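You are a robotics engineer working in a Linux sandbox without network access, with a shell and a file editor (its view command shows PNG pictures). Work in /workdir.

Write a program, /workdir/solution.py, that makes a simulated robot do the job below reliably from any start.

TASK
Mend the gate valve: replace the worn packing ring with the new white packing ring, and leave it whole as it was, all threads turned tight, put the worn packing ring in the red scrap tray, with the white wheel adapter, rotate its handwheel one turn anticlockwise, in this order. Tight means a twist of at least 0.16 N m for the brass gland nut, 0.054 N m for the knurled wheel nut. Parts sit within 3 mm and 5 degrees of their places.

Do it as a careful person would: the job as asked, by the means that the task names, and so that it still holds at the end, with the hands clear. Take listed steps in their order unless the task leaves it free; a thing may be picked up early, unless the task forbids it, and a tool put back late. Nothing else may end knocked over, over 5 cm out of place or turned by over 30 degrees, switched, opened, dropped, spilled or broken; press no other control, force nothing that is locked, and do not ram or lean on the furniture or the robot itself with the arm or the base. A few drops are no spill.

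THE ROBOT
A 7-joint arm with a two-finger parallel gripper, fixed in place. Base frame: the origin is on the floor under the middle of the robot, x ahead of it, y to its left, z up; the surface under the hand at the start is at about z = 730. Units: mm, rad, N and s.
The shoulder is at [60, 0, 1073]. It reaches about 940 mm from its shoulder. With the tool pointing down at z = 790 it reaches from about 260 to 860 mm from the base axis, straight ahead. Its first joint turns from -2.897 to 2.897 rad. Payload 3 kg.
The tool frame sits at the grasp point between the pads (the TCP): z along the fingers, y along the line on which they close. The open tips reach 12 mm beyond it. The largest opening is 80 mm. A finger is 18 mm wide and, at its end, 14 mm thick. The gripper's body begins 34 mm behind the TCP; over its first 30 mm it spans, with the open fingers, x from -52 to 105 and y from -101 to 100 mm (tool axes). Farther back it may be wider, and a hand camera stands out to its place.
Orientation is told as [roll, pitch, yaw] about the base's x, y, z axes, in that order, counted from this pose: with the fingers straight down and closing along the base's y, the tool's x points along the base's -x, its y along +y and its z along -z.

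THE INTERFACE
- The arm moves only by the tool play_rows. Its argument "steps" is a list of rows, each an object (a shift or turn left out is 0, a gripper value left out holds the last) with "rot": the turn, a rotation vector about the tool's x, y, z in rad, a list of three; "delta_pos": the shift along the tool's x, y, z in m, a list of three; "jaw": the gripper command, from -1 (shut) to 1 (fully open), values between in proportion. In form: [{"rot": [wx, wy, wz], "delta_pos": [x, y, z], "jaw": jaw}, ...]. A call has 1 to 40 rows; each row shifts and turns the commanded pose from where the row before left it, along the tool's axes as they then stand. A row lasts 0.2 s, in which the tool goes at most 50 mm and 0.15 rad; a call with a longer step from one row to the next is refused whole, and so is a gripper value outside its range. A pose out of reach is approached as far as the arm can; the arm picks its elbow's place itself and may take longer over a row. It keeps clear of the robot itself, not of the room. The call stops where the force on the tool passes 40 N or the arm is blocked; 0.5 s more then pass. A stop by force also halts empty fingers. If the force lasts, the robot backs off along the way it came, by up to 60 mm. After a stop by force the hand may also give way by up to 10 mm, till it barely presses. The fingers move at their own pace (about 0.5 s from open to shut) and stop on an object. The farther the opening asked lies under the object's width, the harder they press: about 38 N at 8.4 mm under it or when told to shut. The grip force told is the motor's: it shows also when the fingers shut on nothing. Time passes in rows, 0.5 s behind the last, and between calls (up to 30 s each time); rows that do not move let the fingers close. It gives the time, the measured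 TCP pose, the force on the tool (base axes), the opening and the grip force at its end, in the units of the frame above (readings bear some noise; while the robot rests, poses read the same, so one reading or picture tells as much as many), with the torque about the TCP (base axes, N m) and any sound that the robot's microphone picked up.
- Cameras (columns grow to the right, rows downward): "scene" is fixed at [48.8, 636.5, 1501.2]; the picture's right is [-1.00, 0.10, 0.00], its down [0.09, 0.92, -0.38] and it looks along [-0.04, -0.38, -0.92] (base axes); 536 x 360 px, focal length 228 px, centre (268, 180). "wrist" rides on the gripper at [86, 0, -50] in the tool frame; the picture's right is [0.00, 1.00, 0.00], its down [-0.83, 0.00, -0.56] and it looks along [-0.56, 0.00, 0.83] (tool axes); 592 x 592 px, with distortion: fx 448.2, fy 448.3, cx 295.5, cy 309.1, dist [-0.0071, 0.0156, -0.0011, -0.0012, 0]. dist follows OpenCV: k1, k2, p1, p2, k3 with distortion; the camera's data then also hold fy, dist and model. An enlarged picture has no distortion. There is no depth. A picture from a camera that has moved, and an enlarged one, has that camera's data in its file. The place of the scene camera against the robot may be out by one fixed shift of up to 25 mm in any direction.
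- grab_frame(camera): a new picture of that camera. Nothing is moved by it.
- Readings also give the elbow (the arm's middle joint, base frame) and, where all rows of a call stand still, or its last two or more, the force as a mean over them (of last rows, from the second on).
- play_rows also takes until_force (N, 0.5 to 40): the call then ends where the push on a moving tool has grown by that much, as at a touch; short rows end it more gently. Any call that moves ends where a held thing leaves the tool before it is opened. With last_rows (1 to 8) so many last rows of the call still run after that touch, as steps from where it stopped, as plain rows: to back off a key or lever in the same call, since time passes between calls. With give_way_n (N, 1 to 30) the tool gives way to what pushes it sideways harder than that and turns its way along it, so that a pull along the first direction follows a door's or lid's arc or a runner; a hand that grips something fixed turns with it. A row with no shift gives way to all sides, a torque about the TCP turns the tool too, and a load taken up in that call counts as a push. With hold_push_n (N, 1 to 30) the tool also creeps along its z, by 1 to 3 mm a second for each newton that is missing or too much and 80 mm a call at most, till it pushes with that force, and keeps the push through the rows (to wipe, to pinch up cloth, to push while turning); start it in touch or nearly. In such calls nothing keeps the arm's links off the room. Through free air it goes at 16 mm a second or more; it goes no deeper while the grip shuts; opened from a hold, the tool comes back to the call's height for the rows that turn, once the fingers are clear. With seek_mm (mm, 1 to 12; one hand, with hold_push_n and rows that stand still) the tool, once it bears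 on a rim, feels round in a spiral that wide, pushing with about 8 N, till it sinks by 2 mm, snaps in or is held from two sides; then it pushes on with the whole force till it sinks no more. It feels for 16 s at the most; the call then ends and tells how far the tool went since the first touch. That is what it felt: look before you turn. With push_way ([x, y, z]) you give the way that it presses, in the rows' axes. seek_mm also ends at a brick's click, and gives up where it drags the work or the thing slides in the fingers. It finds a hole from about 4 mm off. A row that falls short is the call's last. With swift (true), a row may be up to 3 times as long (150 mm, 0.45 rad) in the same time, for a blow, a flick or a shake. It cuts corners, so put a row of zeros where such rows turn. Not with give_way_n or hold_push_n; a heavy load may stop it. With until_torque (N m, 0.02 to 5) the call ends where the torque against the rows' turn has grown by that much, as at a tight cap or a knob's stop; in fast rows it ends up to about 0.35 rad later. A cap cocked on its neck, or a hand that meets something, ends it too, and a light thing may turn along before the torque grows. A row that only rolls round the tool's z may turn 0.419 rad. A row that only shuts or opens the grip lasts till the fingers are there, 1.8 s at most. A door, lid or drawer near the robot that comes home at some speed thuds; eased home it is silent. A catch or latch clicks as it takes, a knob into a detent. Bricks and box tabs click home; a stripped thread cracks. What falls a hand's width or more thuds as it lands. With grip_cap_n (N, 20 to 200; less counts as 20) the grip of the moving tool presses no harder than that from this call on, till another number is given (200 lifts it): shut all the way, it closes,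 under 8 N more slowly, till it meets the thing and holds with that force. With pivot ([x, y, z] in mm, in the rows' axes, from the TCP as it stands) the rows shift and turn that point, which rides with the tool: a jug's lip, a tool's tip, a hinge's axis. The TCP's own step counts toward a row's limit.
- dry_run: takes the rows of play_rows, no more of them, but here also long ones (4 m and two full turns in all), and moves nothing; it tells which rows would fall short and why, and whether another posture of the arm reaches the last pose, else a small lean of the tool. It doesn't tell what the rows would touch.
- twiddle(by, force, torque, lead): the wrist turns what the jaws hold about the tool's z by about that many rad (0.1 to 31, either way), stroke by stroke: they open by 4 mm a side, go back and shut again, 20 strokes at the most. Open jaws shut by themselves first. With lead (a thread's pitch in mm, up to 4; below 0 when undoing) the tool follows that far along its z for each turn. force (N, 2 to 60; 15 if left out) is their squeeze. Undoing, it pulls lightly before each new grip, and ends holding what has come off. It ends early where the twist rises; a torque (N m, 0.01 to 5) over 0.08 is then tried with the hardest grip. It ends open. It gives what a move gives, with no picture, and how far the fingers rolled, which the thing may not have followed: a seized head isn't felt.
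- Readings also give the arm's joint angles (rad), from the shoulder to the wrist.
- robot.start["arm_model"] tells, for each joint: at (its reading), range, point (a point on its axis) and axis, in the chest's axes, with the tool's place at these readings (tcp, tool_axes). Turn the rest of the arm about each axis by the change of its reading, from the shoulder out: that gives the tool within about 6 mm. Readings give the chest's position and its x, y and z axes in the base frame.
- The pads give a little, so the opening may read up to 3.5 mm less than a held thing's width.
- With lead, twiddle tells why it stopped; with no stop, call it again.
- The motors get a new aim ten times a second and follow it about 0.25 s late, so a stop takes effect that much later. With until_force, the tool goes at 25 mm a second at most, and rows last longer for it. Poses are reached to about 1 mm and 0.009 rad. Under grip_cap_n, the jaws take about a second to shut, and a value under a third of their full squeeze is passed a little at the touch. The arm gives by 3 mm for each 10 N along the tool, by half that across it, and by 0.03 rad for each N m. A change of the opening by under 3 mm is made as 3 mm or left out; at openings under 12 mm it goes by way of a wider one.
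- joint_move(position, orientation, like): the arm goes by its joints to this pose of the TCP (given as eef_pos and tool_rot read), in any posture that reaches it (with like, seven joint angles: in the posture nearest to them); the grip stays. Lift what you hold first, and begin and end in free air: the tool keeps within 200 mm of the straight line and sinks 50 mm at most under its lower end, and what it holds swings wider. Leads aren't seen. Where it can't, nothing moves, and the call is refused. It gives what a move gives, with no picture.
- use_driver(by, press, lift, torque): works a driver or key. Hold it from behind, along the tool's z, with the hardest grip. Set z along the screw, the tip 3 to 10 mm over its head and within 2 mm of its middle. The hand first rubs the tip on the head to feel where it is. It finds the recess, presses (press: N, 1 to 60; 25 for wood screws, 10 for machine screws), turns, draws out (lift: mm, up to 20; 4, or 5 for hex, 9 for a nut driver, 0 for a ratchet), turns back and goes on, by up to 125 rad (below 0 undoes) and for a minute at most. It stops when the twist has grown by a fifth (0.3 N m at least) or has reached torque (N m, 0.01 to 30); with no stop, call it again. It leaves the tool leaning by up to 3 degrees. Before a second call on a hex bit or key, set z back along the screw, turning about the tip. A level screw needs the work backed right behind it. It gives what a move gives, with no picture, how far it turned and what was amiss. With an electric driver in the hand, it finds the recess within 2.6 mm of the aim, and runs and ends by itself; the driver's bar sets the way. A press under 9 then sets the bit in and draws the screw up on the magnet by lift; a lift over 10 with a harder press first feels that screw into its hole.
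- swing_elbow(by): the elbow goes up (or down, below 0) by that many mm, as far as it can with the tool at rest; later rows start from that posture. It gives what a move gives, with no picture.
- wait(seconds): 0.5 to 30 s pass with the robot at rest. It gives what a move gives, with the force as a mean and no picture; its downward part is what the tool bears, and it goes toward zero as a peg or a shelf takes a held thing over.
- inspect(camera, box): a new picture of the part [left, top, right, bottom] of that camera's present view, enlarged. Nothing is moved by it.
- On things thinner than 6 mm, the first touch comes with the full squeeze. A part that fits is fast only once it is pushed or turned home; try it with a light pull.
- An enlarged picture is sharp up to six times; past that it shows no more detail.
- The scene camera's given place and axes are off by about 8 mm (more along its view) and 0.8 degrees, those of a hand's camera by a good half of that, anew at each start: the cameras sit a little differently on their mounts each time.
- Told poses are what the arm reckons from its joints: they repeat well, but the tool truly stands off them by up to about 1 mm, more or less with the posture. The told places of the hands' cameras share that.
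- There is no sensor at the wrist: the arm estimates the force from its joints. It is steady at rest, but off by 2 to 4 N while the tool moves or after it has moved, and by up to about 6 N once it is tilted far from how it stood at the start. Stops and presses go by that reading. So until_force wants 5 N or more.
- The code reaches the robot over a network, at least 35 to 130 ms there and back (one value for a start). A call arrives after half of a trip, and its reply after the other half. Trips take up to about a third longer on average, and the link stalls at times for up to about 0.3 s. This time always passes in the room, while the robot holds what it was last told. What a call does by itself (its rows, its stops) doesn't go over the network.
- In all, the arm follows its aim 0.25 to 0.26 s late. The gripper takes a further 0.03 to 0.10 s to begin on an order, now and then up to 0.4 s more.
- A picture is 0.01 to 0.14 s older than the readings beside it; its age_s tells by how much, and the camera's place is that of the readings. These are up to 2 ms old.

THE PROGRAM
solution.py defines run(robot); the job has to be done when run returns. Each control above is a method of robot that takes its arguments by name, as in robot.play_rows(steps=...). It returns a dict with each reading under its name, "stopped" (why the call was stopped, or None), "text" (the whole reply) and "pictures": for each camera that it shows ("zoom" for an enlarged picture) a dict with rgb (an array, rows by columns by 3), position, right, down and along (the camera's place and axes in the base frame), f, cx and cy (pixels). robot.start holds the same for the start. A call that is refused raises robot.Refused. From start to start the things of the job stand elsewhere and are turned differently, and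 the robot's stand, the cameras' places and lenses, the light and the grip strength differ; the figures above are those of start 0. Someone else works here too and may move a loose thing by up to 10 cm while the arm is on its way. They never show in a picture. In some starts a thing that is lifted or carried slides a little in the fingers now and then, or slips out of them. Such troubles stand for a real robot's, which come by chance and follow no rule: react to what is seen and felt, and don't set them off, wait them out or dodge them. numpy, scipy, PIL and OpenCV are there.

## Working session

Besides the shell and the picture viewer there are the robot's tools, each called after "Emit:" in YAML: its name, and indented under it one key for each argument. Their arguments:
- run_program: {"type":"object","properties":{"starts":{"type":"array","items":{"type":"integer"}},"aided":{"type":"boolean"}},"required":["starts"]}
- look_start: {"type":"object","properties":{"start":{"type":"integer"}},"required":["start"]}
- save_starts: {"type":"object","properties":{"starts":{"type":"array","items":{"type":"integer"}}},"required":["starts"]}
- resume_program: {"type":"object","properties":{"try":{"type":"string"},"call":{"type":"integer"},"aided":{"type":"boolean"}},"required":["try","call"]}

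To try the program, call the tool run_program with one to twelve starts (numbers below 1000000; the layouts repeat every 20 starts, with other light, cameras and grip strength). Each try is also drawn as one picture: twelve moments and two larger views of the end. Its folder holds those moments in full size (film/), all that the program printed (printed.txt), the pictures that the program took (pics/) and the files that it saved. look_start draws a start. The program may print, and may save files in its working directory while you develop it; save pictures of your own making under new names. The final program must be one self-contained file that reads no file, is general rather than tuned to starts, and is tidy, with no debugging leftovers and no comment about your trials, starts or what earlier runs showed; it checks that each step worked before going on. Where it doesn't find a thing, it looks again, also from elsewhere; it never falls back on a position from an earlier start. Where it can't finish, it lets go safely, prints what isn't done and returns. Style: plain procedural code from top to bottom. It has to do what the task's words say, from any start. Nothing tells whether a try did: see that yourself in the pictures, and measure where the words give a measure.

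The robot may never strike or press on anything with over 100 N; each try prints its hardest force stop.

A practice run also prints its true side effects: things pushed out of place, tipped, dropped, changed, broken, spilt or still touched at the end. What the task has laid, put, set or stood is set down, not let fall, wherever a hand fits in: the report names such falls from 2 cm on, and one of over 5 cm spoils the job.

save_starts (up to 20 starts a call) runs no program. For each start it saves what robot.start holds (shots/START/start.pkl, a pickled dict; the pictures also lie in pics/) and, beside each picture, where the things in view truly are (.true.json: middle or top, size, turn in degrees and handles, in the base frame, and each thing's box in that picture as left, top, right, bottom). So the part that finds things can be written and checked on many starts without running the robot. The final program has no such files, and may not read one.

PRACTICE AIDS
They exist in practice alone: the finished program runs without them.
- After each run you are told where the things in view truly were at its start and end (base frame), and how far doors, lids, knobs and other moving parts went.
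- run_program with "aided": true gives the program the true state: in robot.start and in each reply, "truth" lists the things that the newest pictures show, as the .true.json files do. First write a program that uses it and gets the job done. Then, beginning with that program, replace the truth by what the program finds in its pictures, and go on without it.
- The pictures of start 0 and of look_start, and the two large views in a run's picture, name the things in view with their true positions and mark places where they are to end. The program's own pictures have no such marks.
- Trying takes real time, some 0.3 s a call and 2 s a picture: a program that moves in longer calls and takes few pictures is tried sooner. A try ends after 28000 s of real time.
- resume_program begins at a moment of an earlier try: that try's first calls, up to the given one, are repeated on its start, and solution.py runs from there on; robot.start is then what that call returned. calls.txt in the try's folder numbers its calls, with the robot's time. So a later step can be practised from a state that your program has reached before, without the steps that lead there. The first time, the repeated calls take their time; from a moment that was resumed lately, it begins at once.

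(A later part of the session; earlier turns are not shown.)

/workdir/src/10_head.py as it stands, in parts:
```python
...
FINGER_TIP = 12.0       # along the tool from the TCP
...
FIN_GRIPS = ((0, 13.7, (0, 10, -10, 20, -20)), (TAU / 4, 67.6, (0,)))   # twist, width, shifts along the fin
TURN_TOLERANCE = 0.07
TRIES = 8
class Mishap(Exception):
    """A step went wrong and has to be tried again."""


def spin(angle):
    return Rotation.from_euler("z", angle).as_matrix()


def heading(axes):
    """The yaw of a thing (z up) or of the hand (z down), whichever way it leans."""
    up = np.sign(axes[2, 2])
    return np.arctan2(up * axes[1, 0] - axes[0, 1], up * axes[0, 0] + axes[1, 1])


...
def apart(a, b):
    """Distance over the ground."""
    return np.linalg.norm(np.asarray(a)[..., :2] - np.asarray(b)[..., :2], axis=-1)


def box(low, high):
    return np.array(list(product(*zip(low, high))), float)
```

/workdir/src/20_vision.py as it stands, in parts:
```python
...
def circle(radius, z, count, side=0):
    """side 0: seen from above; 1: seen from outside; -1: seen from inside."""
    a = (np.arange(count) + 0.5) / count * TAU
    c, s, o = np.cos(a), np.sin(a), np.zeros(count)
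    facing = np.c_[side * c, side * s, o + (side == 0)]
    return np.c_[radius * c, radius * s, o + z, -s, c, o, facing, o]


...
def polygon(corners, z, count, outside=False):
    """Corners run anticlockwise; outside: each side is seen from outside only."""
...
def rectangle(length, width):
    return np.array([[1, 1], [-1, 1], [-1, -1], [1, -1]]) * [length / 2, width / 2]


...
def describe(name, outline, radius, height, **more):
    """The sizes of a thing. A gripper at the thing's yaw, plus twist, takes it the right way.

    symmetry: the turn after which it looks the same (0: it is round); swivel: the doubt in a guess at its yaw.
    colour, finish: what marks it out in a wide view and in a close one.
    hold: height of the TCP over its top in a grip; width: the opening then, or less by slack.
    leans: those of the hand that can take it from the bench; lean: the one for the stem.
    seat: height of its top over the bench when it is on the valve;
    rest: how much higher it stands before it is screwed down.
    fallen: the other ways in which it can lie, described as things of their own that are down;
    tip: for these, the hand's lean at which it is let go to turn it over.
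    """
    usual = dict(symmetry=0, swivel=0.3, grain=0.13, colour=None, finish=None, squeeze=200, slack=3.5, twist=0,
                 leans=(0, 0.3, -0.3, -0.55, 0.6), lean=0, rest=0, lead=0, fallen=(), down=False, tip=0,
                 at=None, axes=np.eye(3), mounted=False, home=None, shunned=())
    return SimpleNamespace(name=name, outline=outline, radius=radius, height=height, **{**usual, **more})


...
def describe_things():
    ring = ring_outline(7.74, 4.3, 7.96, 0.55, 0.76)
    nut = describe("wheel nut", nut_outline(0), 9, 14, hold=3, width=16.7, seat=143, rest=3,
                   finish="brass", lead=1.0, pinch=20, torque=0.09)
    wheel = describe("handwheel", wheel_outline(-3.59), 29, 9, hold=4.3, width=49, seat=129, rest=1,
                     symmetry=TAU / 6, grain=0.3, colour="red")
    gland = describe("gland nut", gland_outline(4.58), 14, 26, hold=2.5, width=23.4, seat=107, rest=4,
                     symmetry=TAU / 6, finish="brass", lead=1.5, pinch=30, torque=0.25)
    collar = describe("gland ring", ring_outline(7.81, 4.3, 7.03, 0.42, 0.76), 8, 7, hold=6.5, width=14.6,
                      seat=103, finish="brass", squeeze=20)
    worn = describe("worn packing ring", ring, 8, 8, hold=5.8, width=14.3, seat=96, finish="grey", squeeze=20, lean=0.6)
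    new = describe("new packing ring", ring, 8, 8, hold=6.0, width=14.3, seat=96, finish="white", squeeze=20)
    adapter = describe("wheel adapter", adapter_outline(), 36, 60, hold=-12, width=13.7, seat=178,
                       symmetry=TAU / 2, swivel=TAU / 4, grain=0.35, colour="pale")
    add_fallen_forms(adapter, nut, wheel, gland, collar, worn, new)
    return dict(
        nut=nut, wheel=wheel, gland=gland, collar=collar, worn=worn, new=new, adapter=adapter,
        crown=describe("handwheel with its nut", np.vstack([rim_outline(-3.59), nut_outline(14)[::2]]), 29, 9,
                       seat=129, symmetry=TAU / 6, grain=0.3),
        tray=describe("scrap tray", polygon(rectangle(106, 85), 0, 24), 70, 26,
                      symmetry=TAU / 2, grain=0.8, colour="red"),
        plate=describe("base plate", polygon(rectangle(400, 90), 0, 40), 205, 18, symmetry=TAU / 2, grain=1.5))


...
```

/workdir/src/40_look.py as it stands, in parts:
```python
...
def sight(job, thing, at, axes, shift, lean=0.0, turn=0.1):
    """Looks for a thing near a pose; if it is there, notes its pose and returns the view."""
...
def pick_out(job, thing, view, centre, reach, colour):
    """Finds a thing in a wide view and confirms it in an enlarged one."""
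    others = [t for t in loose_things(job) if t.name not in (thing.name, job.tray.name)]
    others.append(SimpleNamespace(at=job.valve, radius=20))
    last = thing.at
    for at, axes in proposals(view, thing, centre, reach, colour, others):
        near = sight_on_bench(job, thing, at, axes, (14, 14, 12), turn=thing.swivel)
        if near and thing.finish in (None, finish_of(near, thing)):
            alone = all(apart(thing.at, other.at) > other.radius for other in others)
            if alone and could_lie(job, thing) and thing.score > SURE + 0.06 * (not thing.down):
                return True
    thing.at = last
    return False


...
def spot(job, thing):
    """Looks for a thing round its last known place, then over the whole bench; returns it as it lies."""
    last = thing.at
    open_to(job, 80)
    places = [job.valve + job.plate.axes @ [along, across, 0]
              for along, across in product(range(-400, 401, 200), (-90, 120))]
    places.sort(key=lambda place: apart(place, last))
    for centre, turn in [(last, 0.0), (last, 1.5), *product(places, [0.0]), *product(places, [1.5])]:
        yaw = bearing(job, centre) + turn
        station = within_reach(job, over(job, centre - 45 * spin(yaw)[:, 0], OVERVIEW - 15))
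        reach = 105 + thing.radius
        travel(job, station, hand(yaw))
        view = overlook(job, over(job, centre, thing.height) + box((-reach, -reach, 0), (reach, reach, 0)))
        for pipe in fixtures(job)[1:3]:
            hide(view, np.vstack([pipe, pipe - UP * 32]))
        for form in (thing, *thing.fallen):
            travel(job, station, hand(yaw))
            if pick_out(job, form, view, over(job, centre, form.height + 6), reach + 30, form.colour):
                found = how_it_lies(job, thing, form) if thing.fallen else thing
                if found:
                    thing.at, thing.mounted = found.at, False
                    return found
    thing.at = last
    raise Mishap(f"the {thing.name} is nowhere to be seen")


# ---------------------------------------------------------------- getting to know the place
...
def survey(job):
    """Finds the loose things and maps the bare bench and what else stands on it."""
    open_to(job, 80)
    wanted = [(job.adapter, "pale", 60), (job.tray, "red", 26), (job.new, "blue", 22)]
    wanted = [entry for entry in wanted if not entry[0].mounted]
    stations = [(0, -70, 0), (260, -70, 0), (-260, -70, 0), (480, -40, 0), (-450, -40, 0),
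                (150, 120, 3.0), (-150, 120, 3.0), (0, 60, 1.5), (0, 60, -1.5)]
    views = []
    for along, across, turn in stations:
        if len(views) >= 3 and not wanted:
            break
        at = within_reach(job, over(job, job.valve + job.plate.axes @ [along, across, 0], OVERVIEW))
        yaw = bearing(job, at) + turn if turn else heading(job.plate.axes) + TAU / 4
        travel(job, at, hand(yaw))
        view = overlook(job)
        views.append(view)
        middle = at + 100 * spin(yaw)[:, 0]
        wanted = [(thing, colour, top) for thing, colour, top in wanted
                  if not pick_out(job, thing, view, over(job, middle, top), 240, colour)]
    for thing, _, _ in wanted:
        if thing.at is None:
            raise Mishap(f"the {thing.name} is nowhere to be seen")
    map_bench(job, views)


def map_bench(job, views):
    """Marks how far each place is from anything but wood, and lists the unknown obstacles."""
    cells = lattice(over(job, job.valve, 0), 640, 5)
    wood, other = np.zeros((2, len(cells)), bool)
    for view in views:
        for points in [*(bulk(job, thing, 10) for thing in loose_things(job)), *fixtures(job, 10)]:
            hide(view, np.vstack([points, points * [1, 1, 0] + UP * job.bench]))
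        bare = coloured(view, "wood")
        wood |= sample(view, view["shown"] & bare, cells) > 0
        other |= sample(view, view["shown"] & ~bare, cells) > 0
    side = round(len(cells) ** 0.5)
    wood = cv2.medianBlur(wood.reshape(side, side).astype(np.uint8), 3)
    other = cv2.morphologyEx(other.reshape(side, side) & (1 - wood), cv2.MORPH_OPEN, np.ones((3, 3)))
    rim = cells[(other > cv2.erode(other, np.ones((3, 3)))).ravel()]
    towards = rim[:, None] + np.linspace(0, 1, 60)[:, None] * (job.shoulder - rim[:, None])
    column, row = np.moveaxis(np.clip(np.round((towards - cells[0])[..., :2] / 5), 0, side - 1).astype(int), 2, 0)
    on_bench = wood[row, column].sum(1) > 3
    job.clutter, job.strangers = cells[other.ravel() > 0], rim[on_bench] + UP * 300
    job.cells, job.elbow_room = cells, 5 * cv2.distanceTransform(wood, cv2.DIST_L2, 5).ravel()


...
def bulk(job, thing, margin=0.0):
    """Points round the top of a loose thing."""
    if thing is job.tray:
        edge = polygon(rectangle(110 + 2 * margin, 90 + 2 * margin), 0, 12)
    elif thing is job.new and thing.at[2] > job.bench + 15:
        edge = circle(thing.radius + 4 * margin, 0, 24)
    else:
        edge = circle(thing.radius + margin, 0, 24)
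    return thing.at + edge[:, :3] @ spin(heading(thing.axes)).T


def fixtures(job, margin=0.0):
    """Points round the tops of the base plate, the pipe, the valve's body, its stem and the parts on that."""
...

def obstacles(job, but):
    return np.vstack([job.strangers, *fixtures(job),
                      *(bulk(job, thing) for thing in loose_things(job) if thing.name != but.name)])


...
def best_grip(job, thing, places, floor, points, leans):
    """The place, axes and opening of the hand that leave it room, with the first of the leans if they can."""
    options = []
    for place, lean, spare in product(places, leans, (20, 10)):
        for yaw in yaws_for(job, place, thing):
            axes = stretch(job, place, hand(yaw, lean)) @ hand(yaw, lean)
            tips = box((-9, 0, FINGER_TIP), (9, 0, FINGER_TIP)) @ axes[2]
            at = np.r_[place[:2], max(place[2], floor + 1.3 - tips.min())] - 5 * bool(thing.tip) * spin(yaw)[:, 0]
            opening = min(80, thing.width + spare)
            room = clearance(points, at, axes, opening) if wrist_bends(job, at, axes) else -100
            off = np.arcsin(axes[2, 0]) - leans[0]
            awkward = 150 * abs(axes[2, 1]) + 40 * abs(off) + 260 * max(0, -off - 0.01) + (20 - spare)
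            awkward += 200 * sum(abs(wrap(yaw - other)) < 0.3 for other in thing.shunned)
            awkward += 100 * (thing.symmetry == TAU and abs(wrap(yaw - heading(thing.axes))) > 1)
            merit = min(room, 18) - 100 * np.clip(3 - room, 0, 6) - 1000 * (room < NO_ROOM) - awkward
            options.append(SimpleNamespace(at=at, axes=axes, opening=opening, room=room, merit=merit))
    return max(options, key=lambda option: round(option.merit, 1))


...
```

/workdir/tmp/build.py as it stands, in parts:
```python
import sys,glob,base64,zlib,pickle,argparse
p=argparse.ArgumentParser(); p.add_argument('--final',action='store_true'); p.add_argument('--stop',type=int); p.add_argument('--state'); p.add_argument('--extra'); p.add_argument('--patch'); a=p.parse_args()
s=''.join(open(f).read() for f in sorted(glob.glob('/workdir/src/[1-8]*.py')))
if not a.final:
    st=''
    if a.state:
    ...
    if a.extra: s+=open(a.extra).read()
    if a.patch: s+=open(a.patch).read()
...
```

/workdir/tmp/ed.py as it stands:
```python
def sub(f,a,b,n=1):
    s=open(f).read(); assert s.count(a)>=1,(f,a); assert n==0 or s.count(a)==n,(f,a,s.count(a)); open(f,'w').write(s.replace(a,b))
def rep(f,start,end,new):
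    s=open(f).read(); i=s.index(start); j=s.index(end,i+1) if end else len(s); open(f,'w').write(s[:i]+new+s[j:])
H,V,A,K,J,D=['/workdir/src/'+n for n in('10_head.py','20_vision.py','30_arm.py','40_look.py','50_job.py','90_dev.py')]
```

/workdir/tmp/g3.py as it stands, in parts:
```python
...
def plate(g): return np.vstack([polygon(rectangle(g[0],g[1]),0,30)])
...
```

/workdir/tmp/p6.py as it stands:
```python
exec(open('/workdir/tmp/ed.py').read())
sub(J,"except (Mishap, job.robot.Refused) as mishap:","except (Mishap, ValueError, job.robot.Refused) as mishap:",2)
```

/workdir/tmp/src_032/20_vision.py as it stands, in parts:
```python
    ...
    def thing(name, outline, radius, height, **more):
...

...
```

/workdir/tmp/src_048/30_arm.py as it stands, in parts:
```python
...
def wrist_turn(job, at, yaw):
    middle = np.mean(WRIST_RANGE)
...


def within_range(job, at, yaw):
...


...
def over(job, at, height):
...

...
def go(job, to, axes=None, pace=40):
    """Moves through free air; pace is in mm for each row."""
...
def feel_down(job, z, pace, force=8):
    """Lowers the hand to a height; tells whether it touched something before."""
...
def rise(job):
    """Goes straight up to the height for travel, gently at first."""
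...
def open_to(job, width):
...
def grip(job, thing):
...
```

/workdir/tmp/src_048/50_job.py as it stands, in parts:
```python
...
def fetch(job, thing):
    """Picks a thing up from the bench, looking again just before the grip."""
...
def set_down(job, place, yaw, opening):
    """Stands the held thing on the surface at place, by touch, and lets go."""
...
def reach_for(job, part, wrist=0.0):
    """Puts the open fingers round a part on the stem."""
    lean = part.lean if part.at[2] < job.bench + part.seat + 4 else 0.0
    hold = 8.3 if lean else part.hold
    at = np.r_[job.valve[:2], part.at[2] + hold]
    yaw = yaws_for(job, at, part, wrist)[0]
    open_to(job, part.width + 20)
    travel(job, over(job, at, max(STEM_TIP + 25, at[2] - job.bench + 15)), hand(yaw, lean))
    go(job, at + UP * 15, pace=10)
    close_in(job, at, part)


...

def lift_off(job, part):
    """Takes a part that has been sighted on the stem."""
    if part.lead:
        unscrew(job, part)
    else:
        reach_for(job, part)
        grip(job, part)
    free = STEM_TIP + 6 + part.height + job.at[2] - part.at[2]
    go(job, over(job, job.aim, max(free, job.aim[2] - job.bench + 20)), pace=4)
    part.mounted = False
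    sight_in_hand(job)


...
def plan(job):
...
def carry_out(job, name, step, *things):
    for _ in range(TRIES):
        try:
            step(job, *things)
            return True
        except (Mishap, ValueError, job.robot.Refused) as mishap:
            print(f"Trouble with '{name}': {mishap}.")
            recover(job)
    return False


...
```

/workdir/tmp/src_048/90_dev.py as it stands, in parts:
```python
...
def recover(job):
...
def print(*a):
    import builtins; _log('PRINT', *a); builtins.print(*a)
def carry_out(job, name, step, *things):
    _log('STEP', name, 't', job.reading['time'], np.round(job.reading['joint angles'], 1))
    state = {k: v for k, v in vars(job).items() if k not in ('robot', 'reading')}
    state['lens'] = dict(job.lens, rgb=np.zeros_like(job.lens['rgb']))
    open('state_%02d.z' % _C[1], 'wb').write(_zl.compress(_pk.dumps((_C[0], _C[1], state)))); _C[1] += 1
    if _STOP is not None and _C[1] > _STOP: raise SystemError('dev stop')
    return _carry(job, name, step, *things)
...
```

View /workdir/tmp/s85.png

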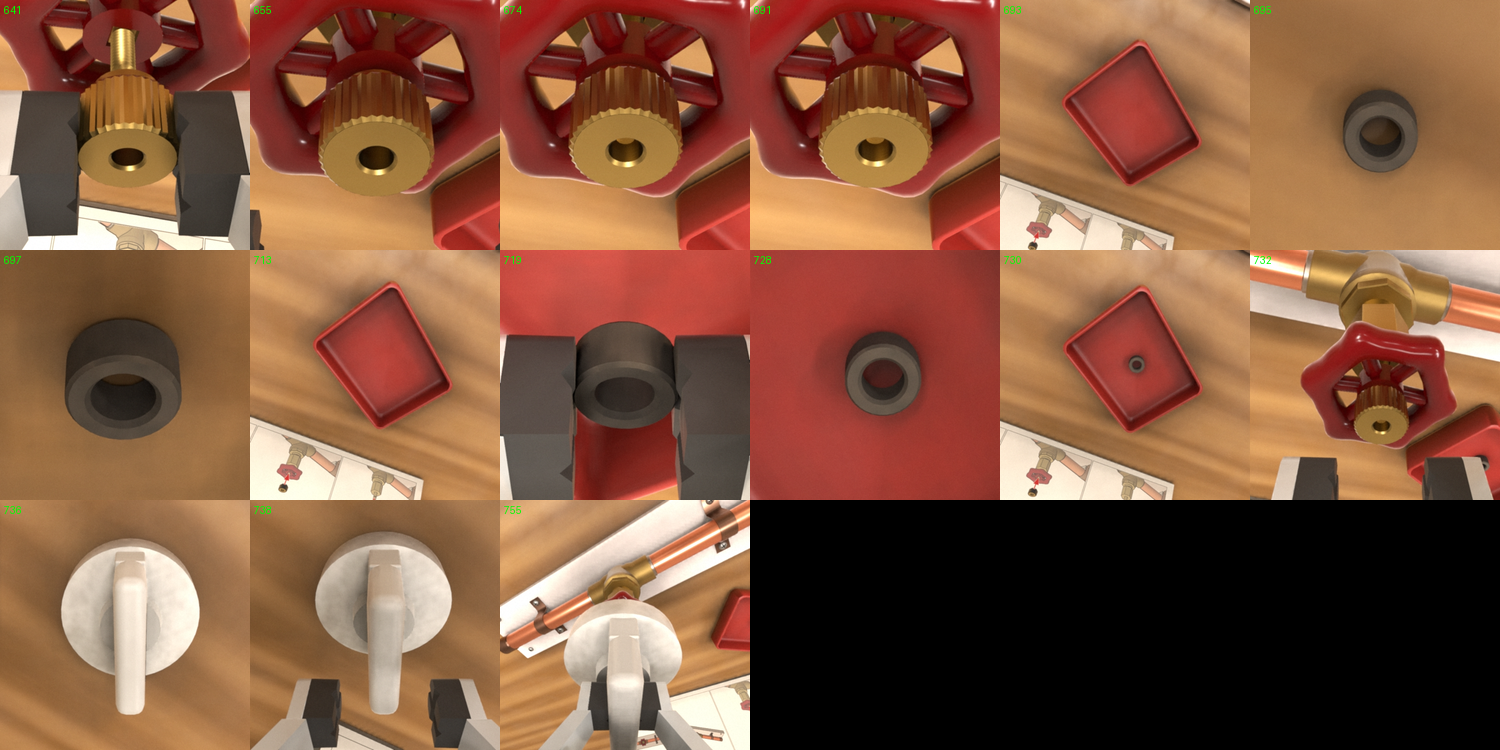

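View /workdir/tmp/s84.png

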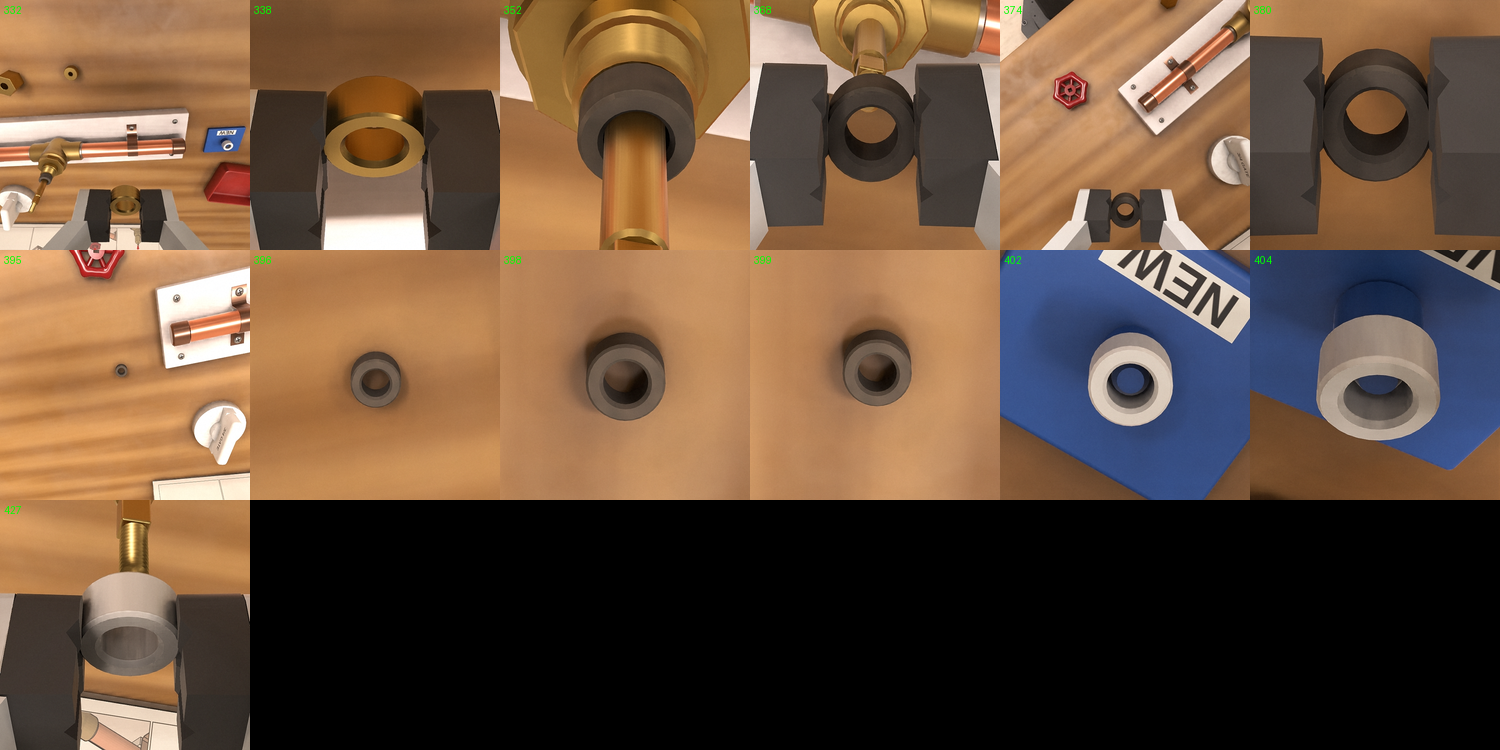

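```bash
cd /workdir && grep -n "survey(" src/[1-8]*.py; python3 - <<'E'
exec(open('tmp/ed.py').read())
sub(H,"TURN_TOLERANCE = 0.07","TURN_TOLERANCE = 0.05")
sub(H,'''    """A step went wrong and has to be tried again."""
''','''    """A step went wrong and has to be tried again."""


class Lost(Mishap):
    """A search of the whole bench was in vain."""
''')
# gland ring grip
sub(V,'''    hold: height of the TCP over its top in a grip; width: the opening then, or less by slack.
''','''    hold: height of the TCP over its top in a grip; width: the opening then, or less by slack.
    shy: how much higher it is taken from the stem, to keep the pads off the part below.
''')
sub(V,"leans=(0, 0.3, -0.3, -0.55, 0.6), lean=0, rest=0,","leans=(0, 0.3, -0.3, -0.55, 0.6), lean=0, shy=0, rest=0,")
sub(V,'''                      seat=103, finish="brass", squeeze=20)''','''                      seat=103, finish="brass", squeeze=20, shy=0.6)''')
sub(J,"hold = 8.3 if lean else part.hold\n","hold = 8.3 if lean else part.hold + part.shy\n")
sub(J,'''def lift_off(job, part):''','''def leave_behind(job, ring, z):
    """If the ring under the held part has come up with it, lets both down again for a higher grip."""
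    part = job.held
    if part.shy < 2 and not sight(job, ring, over(job, job.valve, ring.seat), np.eye(3), (1.5, 1.5, 3)):
        feel_down(job, z, pace=2)
        open_to(job, part.width + 16)
        part.shy += 0.8
        raise Mishap(f"the {ring.name} came up with the {part.name}")


def lift_off(job, part):''')
sub(J,'''    go(job, over(job, job.aim, max(free, job.aim[2] - job.bench + 20)), pace=4)
    part.mounted = False
''','''    low = job.aim[2]
    go(job, over(job, job.aim, max(free, low - job.bench + 20)), pace=4)
    if part is job.collar and job.worn.mounted:
        leave_behind(job, job.worn, low)
    part.mounted = False
''')
# holder
sub(K,'''    wanted = [entry for entry in wanted if not entry[0].mounted]
''','')
sub(K,'''            raise Mishap(f"the {thing.name} is nowhere to be seen")
    map_bench(job, views)''','''            raise Mishap(f"the {thing.name} is nowhere to be seen")
    job.holder = over(job, job.new.at, 0)
    map_bench(job, views)''')
sub(K,"*fixtures(job, 10)]:","*fixtures(job, 10), *holder(job, 12)]:")
sub(K,'''    elif thing is job.new and thing.at[2] > job.bench + 15:
        edge = circle(thing.radius + 4 * margin, 0, 24)
''','')
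sub(K,'''def obstacles(job, but):
    return np.vstack([job.strangers, *fixtures(job),
''','''def holder(job, margin=0.0):
    """Points round the tops of the little plate and the peg on which the new ring comes."""
    edges = polygon(rectangle(60 + 2 * margin, 50 + 2 * margin), 5, 12), circle(7 + margin, 16, 12)
    return [job.holder + edge[:, :3] @ job.plate.axes.T for edge in edges]


def obstacles(job, but):
    return np.vstack([job.strangers, *fixtures(job), *(holder(job) if apart(but.at, job.holder) > 8 else ()),
''')
# roll
sub(K,'''            tips = box((-9, 0, FINGER_TIP), (9, 0, FINGER_TIP)) @ axes[2]
            at = np.r_[place[:2], max(place[2], floor + 1.3 - tips.min())] - 5 * bool(thing.tip) * spin(yaw)[:, 0]
            opening = min(80, thing.width + spare)
''','''            opening = min(80, thing.width + spare)
            tips = box((-9, -opening / 2 - 8, FINGER_TIP), (9, opening / 2 + 8, FINGER_TIP)) @ axes[2]
            at = np.r_[place[:2], max(place[2], floor + 1.3 - tips.min())] - 5 * bool(thing.tip) * spin(yaw)[:, 0]
''')
# fruitless searches
sub(K,'''    thing.at = last
    raise Mishap(f"the {thing.name} is nowhere to be seen")''','''    thing.at = last
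    raise Lost(f"the {thing.name} is nowhere to be seen")''')
sub(J,'''def carry_out(job, name, step, *things):
    for _ in range(TRIES):
''','''def carry_out(job, name, step, *things):
    tries = TRIES
    while tries > 0:
''')
sub(J,'''            print(f"Trouble with '{name}': {mishap}.")
            recover(job)
''','''            print(f"Trouble with '{name}': {mishap}.")
            recover(job)
            tries -= 3 if isinstance(mishap, Lost) else 1
''')
E
diff -r tmp/src_048 src; sed -n 80,120p src/90_dev.py
```

```text
src/40_look.py:245:def survey(job):
src/50_job.py:243:    survey(job)
diff -r tmp/src_048/10_head.py src/10_head.py
25c25
< WRIST = (88.0, 207.0)    # from the wrist joint to the TCP, across and along the tool
---
> WRIST = (88.0, 207.0)   # from the wrist joint to the TCP, across and along the tool
33c33
< TURN_TOLERANCE = 0.07
---
> TURN_TOLERANCE = 0.05
38a39,42
> 
> 
> class Lost(Mishap):
>     """A search of the whole bench was in vain."""
diff -r tmp/src_048/20_vision.py src/20_vision.py
104c104,105
<             edges += [line([33.39 * s, y, -43], [33.39 * s, y, -31], 6, facing) for facing in ((s, 0, -0.3), (0, y, -2))]
---
>             for facing in ((s, 0, -0.3), (0, y, -2)):
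>                 edges.append(line([33.39 * s, y, -43], [33.39 * s, y, -31], 6, facing))
114a116
>     shy: how much higher it is taken from the stem, to keep the pads off the part below.
122c124
<                  leans=(0, 0.3, -0.3, -0.55, 0.6), lean=0, rest=0, lead=0, fallen=(), down=False, tip=0,
---
>                  leans=(0, 0.3, -0.3, -0.55, 0.6), lean=0, shy=0, rest=0, lead=0, fallen=(), down=False, tip=0,
190c192
<                       seat=103, finish="brass", squeeze=20)
---
>                       seat=103, finish="brass", squeeze=20, shy=0.6)
diff -r tmp/src_048/40_look.py src/40_look.py
167c167
<     raise Mishap(f"the {thing.name} is nowhere to be seen")
---
>     raise Lost(f"the {thing.name} is nowhere to be seen")
249d248
<     wanted = [entry for entry in wanted if not entry[0].mounted]
266a266
>     job.holder = over(job, job.new.at, 0)
275c275
<         for points in [*(bulk(job, thing, 10) for thing in loose_things(job)), *fixtures(job, 10)]:
---
>         for points in [*(bulk(job, thing, 10) for thing in loose_things(job)), *fixtures(job, 10), *holder(job, 12)]:
297,298d296
<     elif thing is job.new and thing.at[2] > job.bench + 15:
<         edge = circle(thing.radius + 4 * margin, 0, 24)
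309c307,308
<     edges = [polygon(rectangle(length + 2 * margin, width + 2 * margin), z, count) for length, width, z, count in blocks]
---
>     edges = [polygon(rectangle(length + 2 * margin, width + 2 * margin), z, count)
>              for length, width, z, count in blocks]
313a313,318
> def holder(job, margin=0.0):
>     """Points round the tops of the little plate and the peg on which the new ring comes."""
>     edges = polygon(rectangle(60 + 2 * margin, 50 + 2 * margin), 5, 12), circle(7 + margin, 16, 12)
>     return [job.holder + edge[:, :3] @ job.plate.axes.T for edge in edges]
> 
> 
315c320
<     return np.vstack([job.strangers, *fixtures(job),
---
>     return np.vstack([job.strangers, *fixtures(job), *(holder(job) if apart(but.at, job.holder) > 8 else ()),
343,344d347
<             tips = box((-9, 0, FINGER_TIP), (9, 0, FINGER_TIP)) @ axes[2]
<             at = np.r_[place[:2], max(place[2], floor + 1.3 - tips.min())] - 5 * bool(thing.tip) * spin(yaw)[:, 0]
345a349,350
>             tips = box((-9, -opening / 2 - 8, FINGER_TIP), (9, opening / 2 + 8, FINGER_TIP)) @ axes[2]
>             at = np.r_[place[:2], max(place[2], floor + 1.3 - tips.min())] - 5 * bool(thing.tip) * spin(yaw)[:, 0]
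393a399
> 
diff -r tmp/src_048/50_job.py src/50_job.py
135c135
<     hold = 8.3 if lean else part.hold
---
>     hold = 8.3 if lean else part.hold + part.shy
160a161,170
> def leave_behind(job, ring, z):
>     """If the ring under the held part has come up with it, lets both down again for a higher grip."""
>     part = job.held
>     if part.shy < 2 and not sight(job, ring, over(job, job.valve, ring.seat), np.eye(3), (1.5, 1.5, 3)):
>         feel_down(job, z, pace=2)
>         open_to(job, part.width + 16)
>         part.shy += 0.8
>         raise Mishap(f"the {ring.name} came up with the {part.name}")
> 
> 
169c179,182
<     go(job, over(job, job.aim, max(free, job.aim[2] - job.bench + 20)), pace=4)
---
>     low = job.aim[2]
>     go(job, over(job, job.aim, max(free, low - job.bench + 20)), pace=4)
>     if part is job.collar and job.worn.mounted:
>         leave_behind(job, job.worn, low)
421c434,435
<     for _ in range(TRIES):
---
>     tries = TRIES
>     while tries > 0:
427a442
>             tries -= 3 if isinstance(mishap, Lost) else 1
            if isinstance(v, SimpleNamespace):
                v.outline = v.outline.copy(); _names[id(v.outline)] = k
                for i, f in enumerate(v.fallen): _names[id(f.outline)] = k + '/' + ('lean' if f.leans[0] == 0 else 'side' if f.symmetry >= np.pi else 'down')
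        if _EXTRA: return globals()[_EXTRA](job)
        steps = plan(job)[_C[1]:]
        while steps and carry_out(job, *steps[0]): steps.pop(0)
        print('DONE' if not steps else 'NOT DONE ' + steps[0][0], 'sim', job.reading['time'], 'calls', _C[0], 'real %.0f' % (_tm.time() - t))
    except SystemError: pass
    except Exception: print(_tb.format_exc()[-900:])
    finally:
        _log({k: round(v) for k, v in _T.items()}); open('log.txt', 'w').write('\n'.join(_L) + '\n'); _pk.dump(_M, open('matches.pkl', 'wb'))
```

```bash
cd /workdir && cat > tmp/x_stack.py <<'E'

def extra(job):
    steps = plan(job)
    carry_out(job, *steps[0])
    n = job.new
    def hop(job, off):
        fetch(job, n)
        rise(job)
        to = job.holder + job.plate.axes @ [*off, 0]
        a = np.arctan2(off[1], off[0]) + heading(job.plate.axes)
        if not within_range(job, to, a) or wrist_turn(job, to, a) > 2: a += np.pi
        set_down(job, to, a - heading(job.aim_axes) + heading(n.axes), n.width + 16)
    for off in ((0, -42), (-46, 8), (8, 42), (0, -80)):
        print('hop', off, carry_out(job, 'hop', hop, off))
    job.collar.shy = -1.6
    for s in steps[1:6]:
        print(s[0], carry_out(job, *s), 'shy', round(job.collar.shy, 1))
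E
python3 tmp/build.py --extra tmp/x_stack.py
```

```text
1701 lines
```

Emit:
run_program:
  starts: [83,82,80,89]
  aided: true

```text
start 83: the program ran to its end; ended at 563 s after 477 calls; force stops 3, the hardest at 40 N; side effects: none; picture: runs/050_start83/film.png
truly, at the start (base frame, mm): white packing ring middle [465.0, 250.0, 748.0], turned -90.0 degrees; brass gland nut middle [445.0, -20.0, 824.0], turned -90.0 degrees; red practice handwheel middle [445.0, -20.0, 855.0], turned -90.0 degrees; knurled wheel nut middle [445.0, -20.0, 866.0], turned -90.0 degrees; red scrap tray top [617.0, 47.0, 734.0], turned 130.0 degrees; white wheel adapter middle [583.0, -197.0, 760.0], turned -97.0 degrees; red scrap tray middle [617.0, 47.0, 743.0], turned 130.0 degrees
truly, at the end (base frame, mm): brass gland nut middle [440.0, -280.0, 743.0], turned 85.0 degrees; red practice handwheel middle [342.0, -296.0, 735.0], turned -106.0 degrees; worn packing ring middle [539.0, -289.0, 734.0], turned -63.0 degrees; white wheel adapter middle [583.0, -197.0, 760.0], turned -97.0 degrees; brass valve stem middle [445.0, -20.0, 839.0], turned to 0.0 degrees (shut 0.0, open 1440.0); leaflet middle [816.0, -53.0, 863.0], turned -90.0 degrees; red scrap tray middle [617.0, 47.0, 743.0], turned 130.0 degrees
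truly, parts that move: brass valve stem turns from 0 (shut) to 1440 (open) degrees: -0 at the start, -0 to 0.1 on the way, 0 at the end; blue kit box inner wall turns from 90 (shut) to 0 (open) degrees: 0 at the start, 0 to 0 on the way, 0 at the end
hop (0, -42) True
hop (-46, 8) True
hop (8, 42) True
hop (0, -80) True
take the wheel nut off True shy -1.6
Trouble with 'take the handwheel off': the handwheel slipped out of the fingers.
take the handwheel off True shy -1.6
take the gland nut off True shy -1.6
take the gland ring off True shy -1.6
take the worn packing ring off True shy -1.6

start 82: the program ran to its end; ended at 1057 s after 736 calls; force stops 0; side effects: none; picture: runs/050_start82/film.png
truly, at the start (base frame, mm): white packing ring middle [187.0, 753.0, 748.0], turned -45.0 degrees; brass gland nut middle [364.0, 548.0, 824.0], turned -45.0 degrees; red practice handwheel middle [364.0, 548.0, 855.0], turned -45.0 degrees; knurled wheel nut middle [364.0, 548.0, 866.0], turned -45.0 degrees; red scrap tray top [155.0, 586.0, 734.0], turned 147.0 degrees; white wheel adapter middle [597.0, 516.0, 760.0], turned 27.0 degrees; brass valve stem middle [364.0, 548.0, 839.0], turned to -0.0 degrees (shut 0.0, open 1440.0); red scrap tray middle [155.0, 586.0, 743.0], turned 147.0 degrees
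truly, at the end (base frame, mm): white packing ring middle [131.0, 698.0, 734.0], turned 76.0 degrees; brass gland nut middle [615.0, 238.0, 743.0], turned 55.0 degrees; red practice handwheel middle [585.0, 348.0, 735.0], turned -115.0 degrees; knurled wheel nut middle [284.0, 463.0, 737.0], turned -36.0 degrees; worn packing ring middle [684.0, 212.0, 734.0], turned -64.0 degrees; red scrap tray top [155.0, 586.0, 734.0], turned 147.0 degrees; white wheel adapter middle [597.0, 516.0, 760.0], turned 27.0 degrees; yellow ring carton middle [795.0, 145.0, 739.0], turned 35.0 degrees; blue kit box right front ear middle [841.0, -15.0, 731.0], turned to 0.0 degrees (shut 90.0, open 0.0); blue kit box right side middle [914.0, -88.0, 731.0], turned to 0.0 degrees (shut 90.0, open 0.0)
truly, parts that move: brass valve stem turns from 0 (shut) to 1440 (open) degrees: -0 at the start, -0 to 0.8 on the way, 0.8 at the end; blue kit box inner wall turns from 90 (shut) to 0 (open) degrees: 0 at the start, 0 to 0 on the way, 0 at the end; blue kit box wall top turns from 90 (shut) to 0 (open) degrees: 0 at the start, 0 to 0 on the way, 0 at the end; blue kit box front wall turns from 90 (shut) to 0 (open) degrees: -0 at the start, -0 to -0 on the way, -0 at the end; blue kit box right front ear turns from 90 (shut) to 0 (open) degrees: 0 at the start, 0 to 0 on the way, 0 at the end; blue kit box right side turns from 90 (shut) to 0 (open) degrees: 0 at the start, 0 to 0 on the way, 0 at the end; blue kit box left front ear turns from 90 (shut) to 0 (open) degrees: 0 at the start, 0 to 0 on the way, 0 at the end
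hop (0, -42) True
hop (-46, 8) True
Trouble with 'hop': the new packing ring slipped out of the fingers.
hop (8, 42) True
Trouble with 'hop': the new packing ring slipped out of the fingers.
hop (0, -80) True
take the wheel nut off True shy -1.6
take the handwheel off True shy -1.6
Trouble with 'take the gland nut off': the gland nut slipped out of the fingers.
Trouble with 'take the gland nut off': the gland nut slipped out of the fingers.
take the gland nut off True shy -1.6
Trouble with 'take the gland ring off': the worn packing ring came up with the gland ring.
take the gland ring off True shy -0.8
take the worn packing ring off True shy -0.8

start 80: the program ran to its end; ended at 584 s after 492 calls; force stops 0; side effects: none; picture: runs/050_start80/film.png
truly, at the start (base frame, mm): brass gland nut middle [364.0, 407.0, 824.0], turned -45.0 degrees; red practice handwheel middle [364.0, 407.0, 855.0], turned -45.0 degrees; knurled wheel nut middle [364.0, 407.0, 866.0], turned -45.0 degrees; red scrap tray top [324.0, 624.0, 734.0], turned 4.0 degrees; white wheel adapter middle [579.0, 438.0, 760.0], turned 123.0 degrees; brass valve stem middle [364.0, 407.0, 839.0], turned to -0.0 degrees (shut 0.0, open 1440.0); red scrap tray middle [324.0, 624.0, 743.0], turned 4.0 degrees; leaflet middle [580.0, 699.0, 863.0], turned -52.0 degrees
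truly, at the end (base frame, mm): brass gland ring middle [344.0, 277.0, 733.0], turned -53.0 degrees; brass gland nut middle [243.0, 383.0, 743.0], turned 6.0 degrees; red practice handwheel middle [619.0, 276.0, 735.0], turned -94.0 degrees; knurled wheel nut middle [284.0, 316.0, 737.0], turned -177.0 degrees; worn packing ring middle [469.0, 141.0, 734.0], turned -109.0 degrees; red scrap tray top [324.0, 624.0, 734.0], turned 4.0 degrees; white wheel adapter middle [579.0, 438.0, 760.0], turned 123.0 degrees; brass valve stem middle [364.0, 407.0, 839.0], turned to 0.1 degrees (shut 0.0, open 1440.0); yellow ring carton middle [795.0, 4.0, 739.0], turned 35.0 degrees
truly, parts that move: brass valve stem turns from 0 (shut) to 1440 (open) degrees: -0 at the start, -0 to 0.1 on the way, 0.1 at the end
hop (0, -42) True
hop (-46, 8) True
hop (8, 42) True
hop (0, -80) True
take the wheel nut off True shy -1.6
take the handwheel off True shy -1.6
take the gland nut off True shy -1.6
Trouble with 'take the gland ring off': the worn packing ring came up with the gland ring.
take the gland ring off True shy -0.8
take the worn packing ring off True shy -0.8

start 89: the program ran to its end; ended at 559 s after 459 calls; force stops 1, the hardest at 40 N; side effects: none; picture: runs/050_start89/film.png
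truly, at the start (base frame, mm): brass gland nut middle [364.0, 336.0, 824.0], turned -45.0 degrees; red practice handwheel middle [364.0, 336.0, 855.0], turned -45.0 degrees; knurled wheel nut middle [364.0, 336.0, 866.0], turned -45.0 degrees; red scrap tray top [341.0, 548.0, 734.0], turned 3.0 degrees; white wheel adapter middle [607.0, 140.0, 760.0], turned 6.0 degrees
truly, at the end (base frame, mm): brass gland nut middle [246.0, 309.0, 743.0], turned -178.0 degrees; red practice handwheel middle [524.0, 391.0, 735.0], turned -80.0 degrees; knurled wheel nut middle [463.0, 456.0, 737.0], turned 158.0 degrees; worn packing ring middle [559.0, -14.0, 734.0], turned -124.0 degrees; red scrap tray top [341.0, 548.0, 734.0], turned 3.0 degrees; white wheel adapter middle [607.0, 140.0, 760.0], turned 6.0 degrees; yellow ring carton middle [796.0, -67.0, 739.0], turned 35.0 degrees; blue kit box inner wall middle [882.0, -125.0, 731.0], turned to 0.0 degrees (shut 90.0, open 0.0); blue kit box wall top middle [897.0, -140.0, 731.0], turned to 0.0 degrees (shut 90.0, open 0.0); brass valve stem middle [364.0, 336.0, 839.0], turned to 0.1 degrees (shut 0.0, open 1440.0); blue kit box front wall middle [914.0, -157.0, 731.0], turned to -0.0 degrees (shut 90.0, open 0.0)
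truly, parts that move: brass valve stem turns from 0 (shut) to 1440 (open) degrees: -0 at the start, -0 to 0.1 on the way, 0.1 at the end; blue kit box inner wall turns from 90 (shut) to 0 (open) degrees: 0 at the start, 0 to 0 on the way, 0 at the end; blue kit box right front ear turns from 90 (shut) to 0 (open) degrees: 0 at the start, 0 to 0 on the way, 0 at the end; blue kit box wall top turns from 90 (shut) to 0 (open) degrees: 0 at the start, 0 to 0 on the way, 0 at the end; blue kit box front wall turns from 90 (shut) to 0 (open) degrees: -0 at the start, -0 to -0 on the way, -0 at the end; blue kit box left front ear turns from 90 (shut) to 0 (open) degrees: 0 at the start, 0 to 0 on the way, 0 at the end
hop (0, -42) True
hop (-46, 8) True
hop (8, 42) True
hop (0, -80) True
take the wheel nut off True shy -1.6
take the handwheel off True shy -1.6
take the gland nut off True shy -1.6
take the gland ring off True shy -1.6
take the worn packing ring off True shy -1.6
```

```bash
cd /workdir && for d in runs/050_start*; do echo "== $d"; awk '/STEP take the gland ring off/{f=1} /STEP take the worn/{f=0} f' $d/log.txt | grep -a -E "match (collar|worn)|grip_cap|PRINT|stop: [a-z]" | head -12 | cut -c1-215; done; echo; grep -a "passed its limit" runs/050_start*/log.txt | cut -c1-260
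```

```text
== runs/050_start80
[395] match collar  score 0.86 [363.74 407.52 833.56] d [-0.09  0.11 -0.06] rpy [0. 0. 0.] span [1.5 3.  0. ] 0.5s ('TRUE', [364.0, 407.0], [826.0, 833.0], -45.0, 0)
[408]     play_rows {'grip_cap_n': 20} t 484.1 [364.0, 407.1, 838.2] [0.004, 0.0, 0.934] F [-0.8, -0.2, -0.5] Tz 0.04 w 14.8     stop: 
[410] match worn HELD score 0.10 [365.63 408.41 821.4 ] d [ 1.8   1.   -5.21] rpy [0. 0. 0.] span [1.5 3.  0. ] 0.5s ('TRUE', [364.0, 406.0], [868.0, 876.0], -46.0, 0)
[412] PRINT Trouble with 'take the gland ring off': the worn packing ring came up with the gland ring.
[416] match collar  score 0.87 [364.13 407.37 833.87] d [ 0.3  -0.04  0.25] rpy [ 0.  0. -0.] span [1.5 3.  0. ] 0.5s ('TRUE', [364.0, 407.0], [826.0, 833.0], -45.0, 0)
[429]     play_rows {'grip_cap_n': 20} t 510.6 [363.7, 407.5, 839.7] [0.004, -0.002, 0.934] F [-0.3, 2.2, 0.4] Tz 0.08 w 14.6     stop: 
[431] match worn HELD score 0.82 [364.05 407.64 826.67] d [0.22 0.23 0.05] rpy [0. 0. 0.] span [1.5 3.  0. ] 0.5s ('TRUE', [364.0, 407.0], [818.0, 826.0], -46.0, 0)
[432] match collar HELD score 0.73 [363.04 407.39 882.82] d [-0.43  0.33 -0.41] rpy [-0.2  0.1 -0. ] span [3.   5.   0.12] 0.5s ('TRUE', [364.0, 406.0], [875.0, 882.0], -44.0, 0)
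[443] match collar HELD score 0.82 [344.44 277.85 769.76] d [ 0.04  0.06 -0.05] rpy [-0.1 -0.3 -9.2] span [3.   5.   0.12] 0.5s ('TRUE', [344.0, 277.0], [763.0, 770.0], -53.0, 0)
[450]     play_rows {'until_force': 6} t 534.3 [343.4, 277.5, 743.6] [-0.002, -0.007, 0.773] F [-0.3, 0.4, -0.1] Tz 0.07 w 14.6     stop: stopped in row 12: the force on the tool changed by as much 
[454] PRINT take the gland ring off True shy -0.8
== runs/050_start82
[639] match collar  score 0.83 [363.4  547.52 833.09] d [-0.22 -0.44  0.5 ] rpy [0. 0. 0.] span [1.5 3.  0. ] 0.5s ('TRUE', [364.0, 548.0], [826.0, 833.0], -45.0, 0)
[652]     play_rows {'grip_cap_n': 20} t 954.0 [363.8, 547.7, 837.1] [0.001, -0.005, 1.066] F [-1.1, -1.6, -0.3] Tz 0.26 w 14.0     stop: 
[654] match worn HELD score 0.14 [364.28 547.52 822.86] d [ 0.66 -0.44 -2.72] rpy [0. 0. 0.] span [1.5 3.  0. ] 0.5s
[656] PRINT Trouble with 'take the gland ring off': the worn packing ring came up with the gland ring.
[660] match collar  score 0.81 [363.18 547.89 832.92] d [-0.44 -0.07  0.33] rpy [0.  0.  0.1] span [1.5 3.  0. ] 0.5s ('TRUE', [364.0, 548.0], [826.0, 833.0], -53.0, 0)
[673]     play_rows {'grip_cap_n': 20} t 981.2 [363.7, 548.5, 839.0] [0.002, -0.002, 1.067] F [-0.8, -0.6, 1.4] Tz 0.17 w 13.9     stop: 
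[675] match worn HELD score 0.74 [362.85 547.84 826.17] d [-0.77 -0.12  0.59] rpy [0. 0. 0.] span [1.5 3.  0. ] 0.5s ('TRUE', [364.0, 548.0], [818.0, 826.0], -51.0, 0)
[676] match collar HELD score 0.68 [363.14 547.29 883.33] d [-0.27 -0.54  0.79] rpy [-0.3 -0.6  0.1] span [3.   5.   0.12] 0.5s ('TRUE', [364.0, 548.0], [876.0, 883.0], -52.0, 1)
[686] match collar HELD score 0.74 [334.39 412.81 767.87] d [ 0.04  0.06 -0.06] rpy [-0.4 -0.5 -4.2] span [3.   5.   0.12] 0.5s ('TRUE', [336.0, 413.0], [761.0, 768.0], -57.0, 1)
[693]     play_rows {'until_force': 6} t 1003.9 [334.4, 413.5, 743.1] [0.005, 0.0, 0.991] F [-1.3, -3.2, 1.2] Tz 0.21 w 13.9     stop: stopped in row 10: the force on the tool changed by as much 
[697] PRINT take the gland ring off True shy -0.8
== runs/050_start83
[396] match collar  score 0.87 [444.6  -20.16 833.76] d [-0.3  -0.11  0.22] rpy [0. 0. 0.] span [1.5 3.  0. ] 0.5s ('TRUE', [445.0, -20.0], [826.0, 833.0], -90.0, 0)
[409]     play_rows {'grip_cap_n': 20} t 484.3 [444.8, -20.1, 838.5] [0.005, -0.004, -0.049] F [0.3, -0.3, 2.6] Tz -0.05 w 15.0     stop: 
[411] match worn HELD score 0.81 [444.89 -19.61 826.81] d [-0.01  0.43  0.27] rpy [0. 0. 0.] span [1.5 3.  0. ] 0.6s ('TRUE', [445.0, -20.0], [818.0, 826.0], -90.0, 0)
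[412] match collar HELD score 0.77 [445.15 -19.71 884.21] d [0.38 0.29 0.23] rpy [0.2 0.4 0. ] span [3.   5.   0.12] 0.5s ('TRUE', [445.0, -20.0], [876.0, 884.0], -90.0, 0)
[422] match collar HELD score 0.87 [320.22 254.98 770.1 ] d [ 0.04 -0.05 -0.  ] rpy [-0.2  0.4 47.4] span [3.   5.   0.12] 0.5s ('TRUE', [320.0, 255.0], [763.0, 770.0], -42.0, 0)
[429]     play_rows {'until_force': 6} t 507.4 [319.1, 254.2, 742.3] [-0.002, -0.002, 0.779] F [0.2, -0.2, 1.0] Tz 0.04 w 15.0     stop: stopped in row 11: the force on the tool changed by as much 
[433] PRINT take the gland ring off True shy -1.6
== runs/050_start89
[394] match collar  score 0.88 [363.48 336.57 832.73] d [ 0.04  0.3  -0.33] rpy [0. 0. 0.] span [1.5 3.  0. ] 0.5s ('TRUE', [364.0, 336.0], [826.0, 833.0], -45.0, 1)
[404]     play_rows {'grip_cap_n': 20} t 490.0 [362.9, 335.8, 838.2] [-0.003, 0.0, 0.845] F [-1.6, -0.4, -1.2] Tz 0.29 w 15.2     stop: 
[406] match worn HELD score 0.80 [363.62 336.45 826.07] d [0.18 0.18 0.01] rpy [0. 0. 0.] span [1.5 3.  0. ] 0.5s ('TRUE', [364.0, 336.0], [818.0, 826.0], -46.0, 0)
[407] match collar HELD score 0.83 [363.32 336.67 883.88] d [ 0.11  0.09 -0.01] rpy [0.2 0.2 0. ] span [3.   5.   0.12] 0.4s ('TRUE', [364.0, 336.0], [877.0, 884.0], -45.0, 0)
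[417] match collar HELD score 0.86 [382.61 161.62 769.08] d [ 0.   -0.01  0.  ] rpy [0.3 0.4 7. ] span [3.   5.   0.12] 0.5s ('TRUE', [383.0, 161.0], [762.0, 769.0], -38.0, 0)
[421]     play_rows {'until_force': 6} t 510.3 [383.3, 160.7, 742.2] [0.002, 0.002, 0.967] F [-1.8, 1.3, 0.4] Tz 0.22 w 14.8     stop: stopped in row 13: the force on the tool changed by as much 
[425] PRINT take the gland ring off True shy -1.6

runs/050_start83/log.txt:[319]     play_rows {} t 380.9 [445.0, -20.0, 840.0] [0.0, 0.002, 2.098] F [0.3, 0.9, -1.7] Tz 0.07 w 36.4     stop: stopped in row 1: the force on the tool passed its limit at 40 N (the readings are from after the stop); the commanded
runs/050_start83/log.txt:[326]     play_rows {'grip_cap_n': 200} t 387.9 [445.6, -20.6, 839.7] [0.001, 0.002, -1.044] F [0.3, 1.6, 0.2] Tz 0.12 w 33.1     stop: stopped in row 1: the force on the tool passed its limit at 40 N (the readings are from after the s
runs/050_start83/log.txt:[337]     play_rows {'grip_cap_n': 200} t 399.4 [445.0, -20.3, 840.5] [-0.002, 0.005, -1.038] F [-1.2, 0.6, 0.2] Tz -0.13 w 23.4     stop: stopped in row 1: the force on the tool passed its limit at 40 N (the readings are from after th
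runs/050_start89/log.txt:[346]     play_rows {'grip_cap_n': 200} t 420.9 [363.3, 336.4, 841.5] [0.002, 0.004, -0.263] F [-0.4, 0.2, -0.5] Tz 0.18 w 23.2     stop: stopped in row 1: the force on the tool passed its limit at 40 N (the readings are from after the
```

```bash
cd /workdir && python3 tmp/build.py --final && awk 'length>120{print FILENAME": "FNR": "$0}' solution.py; cp solution.py tmp/final_051.py; cp -r src tmp/src_051
```

```text
1590 lines
```

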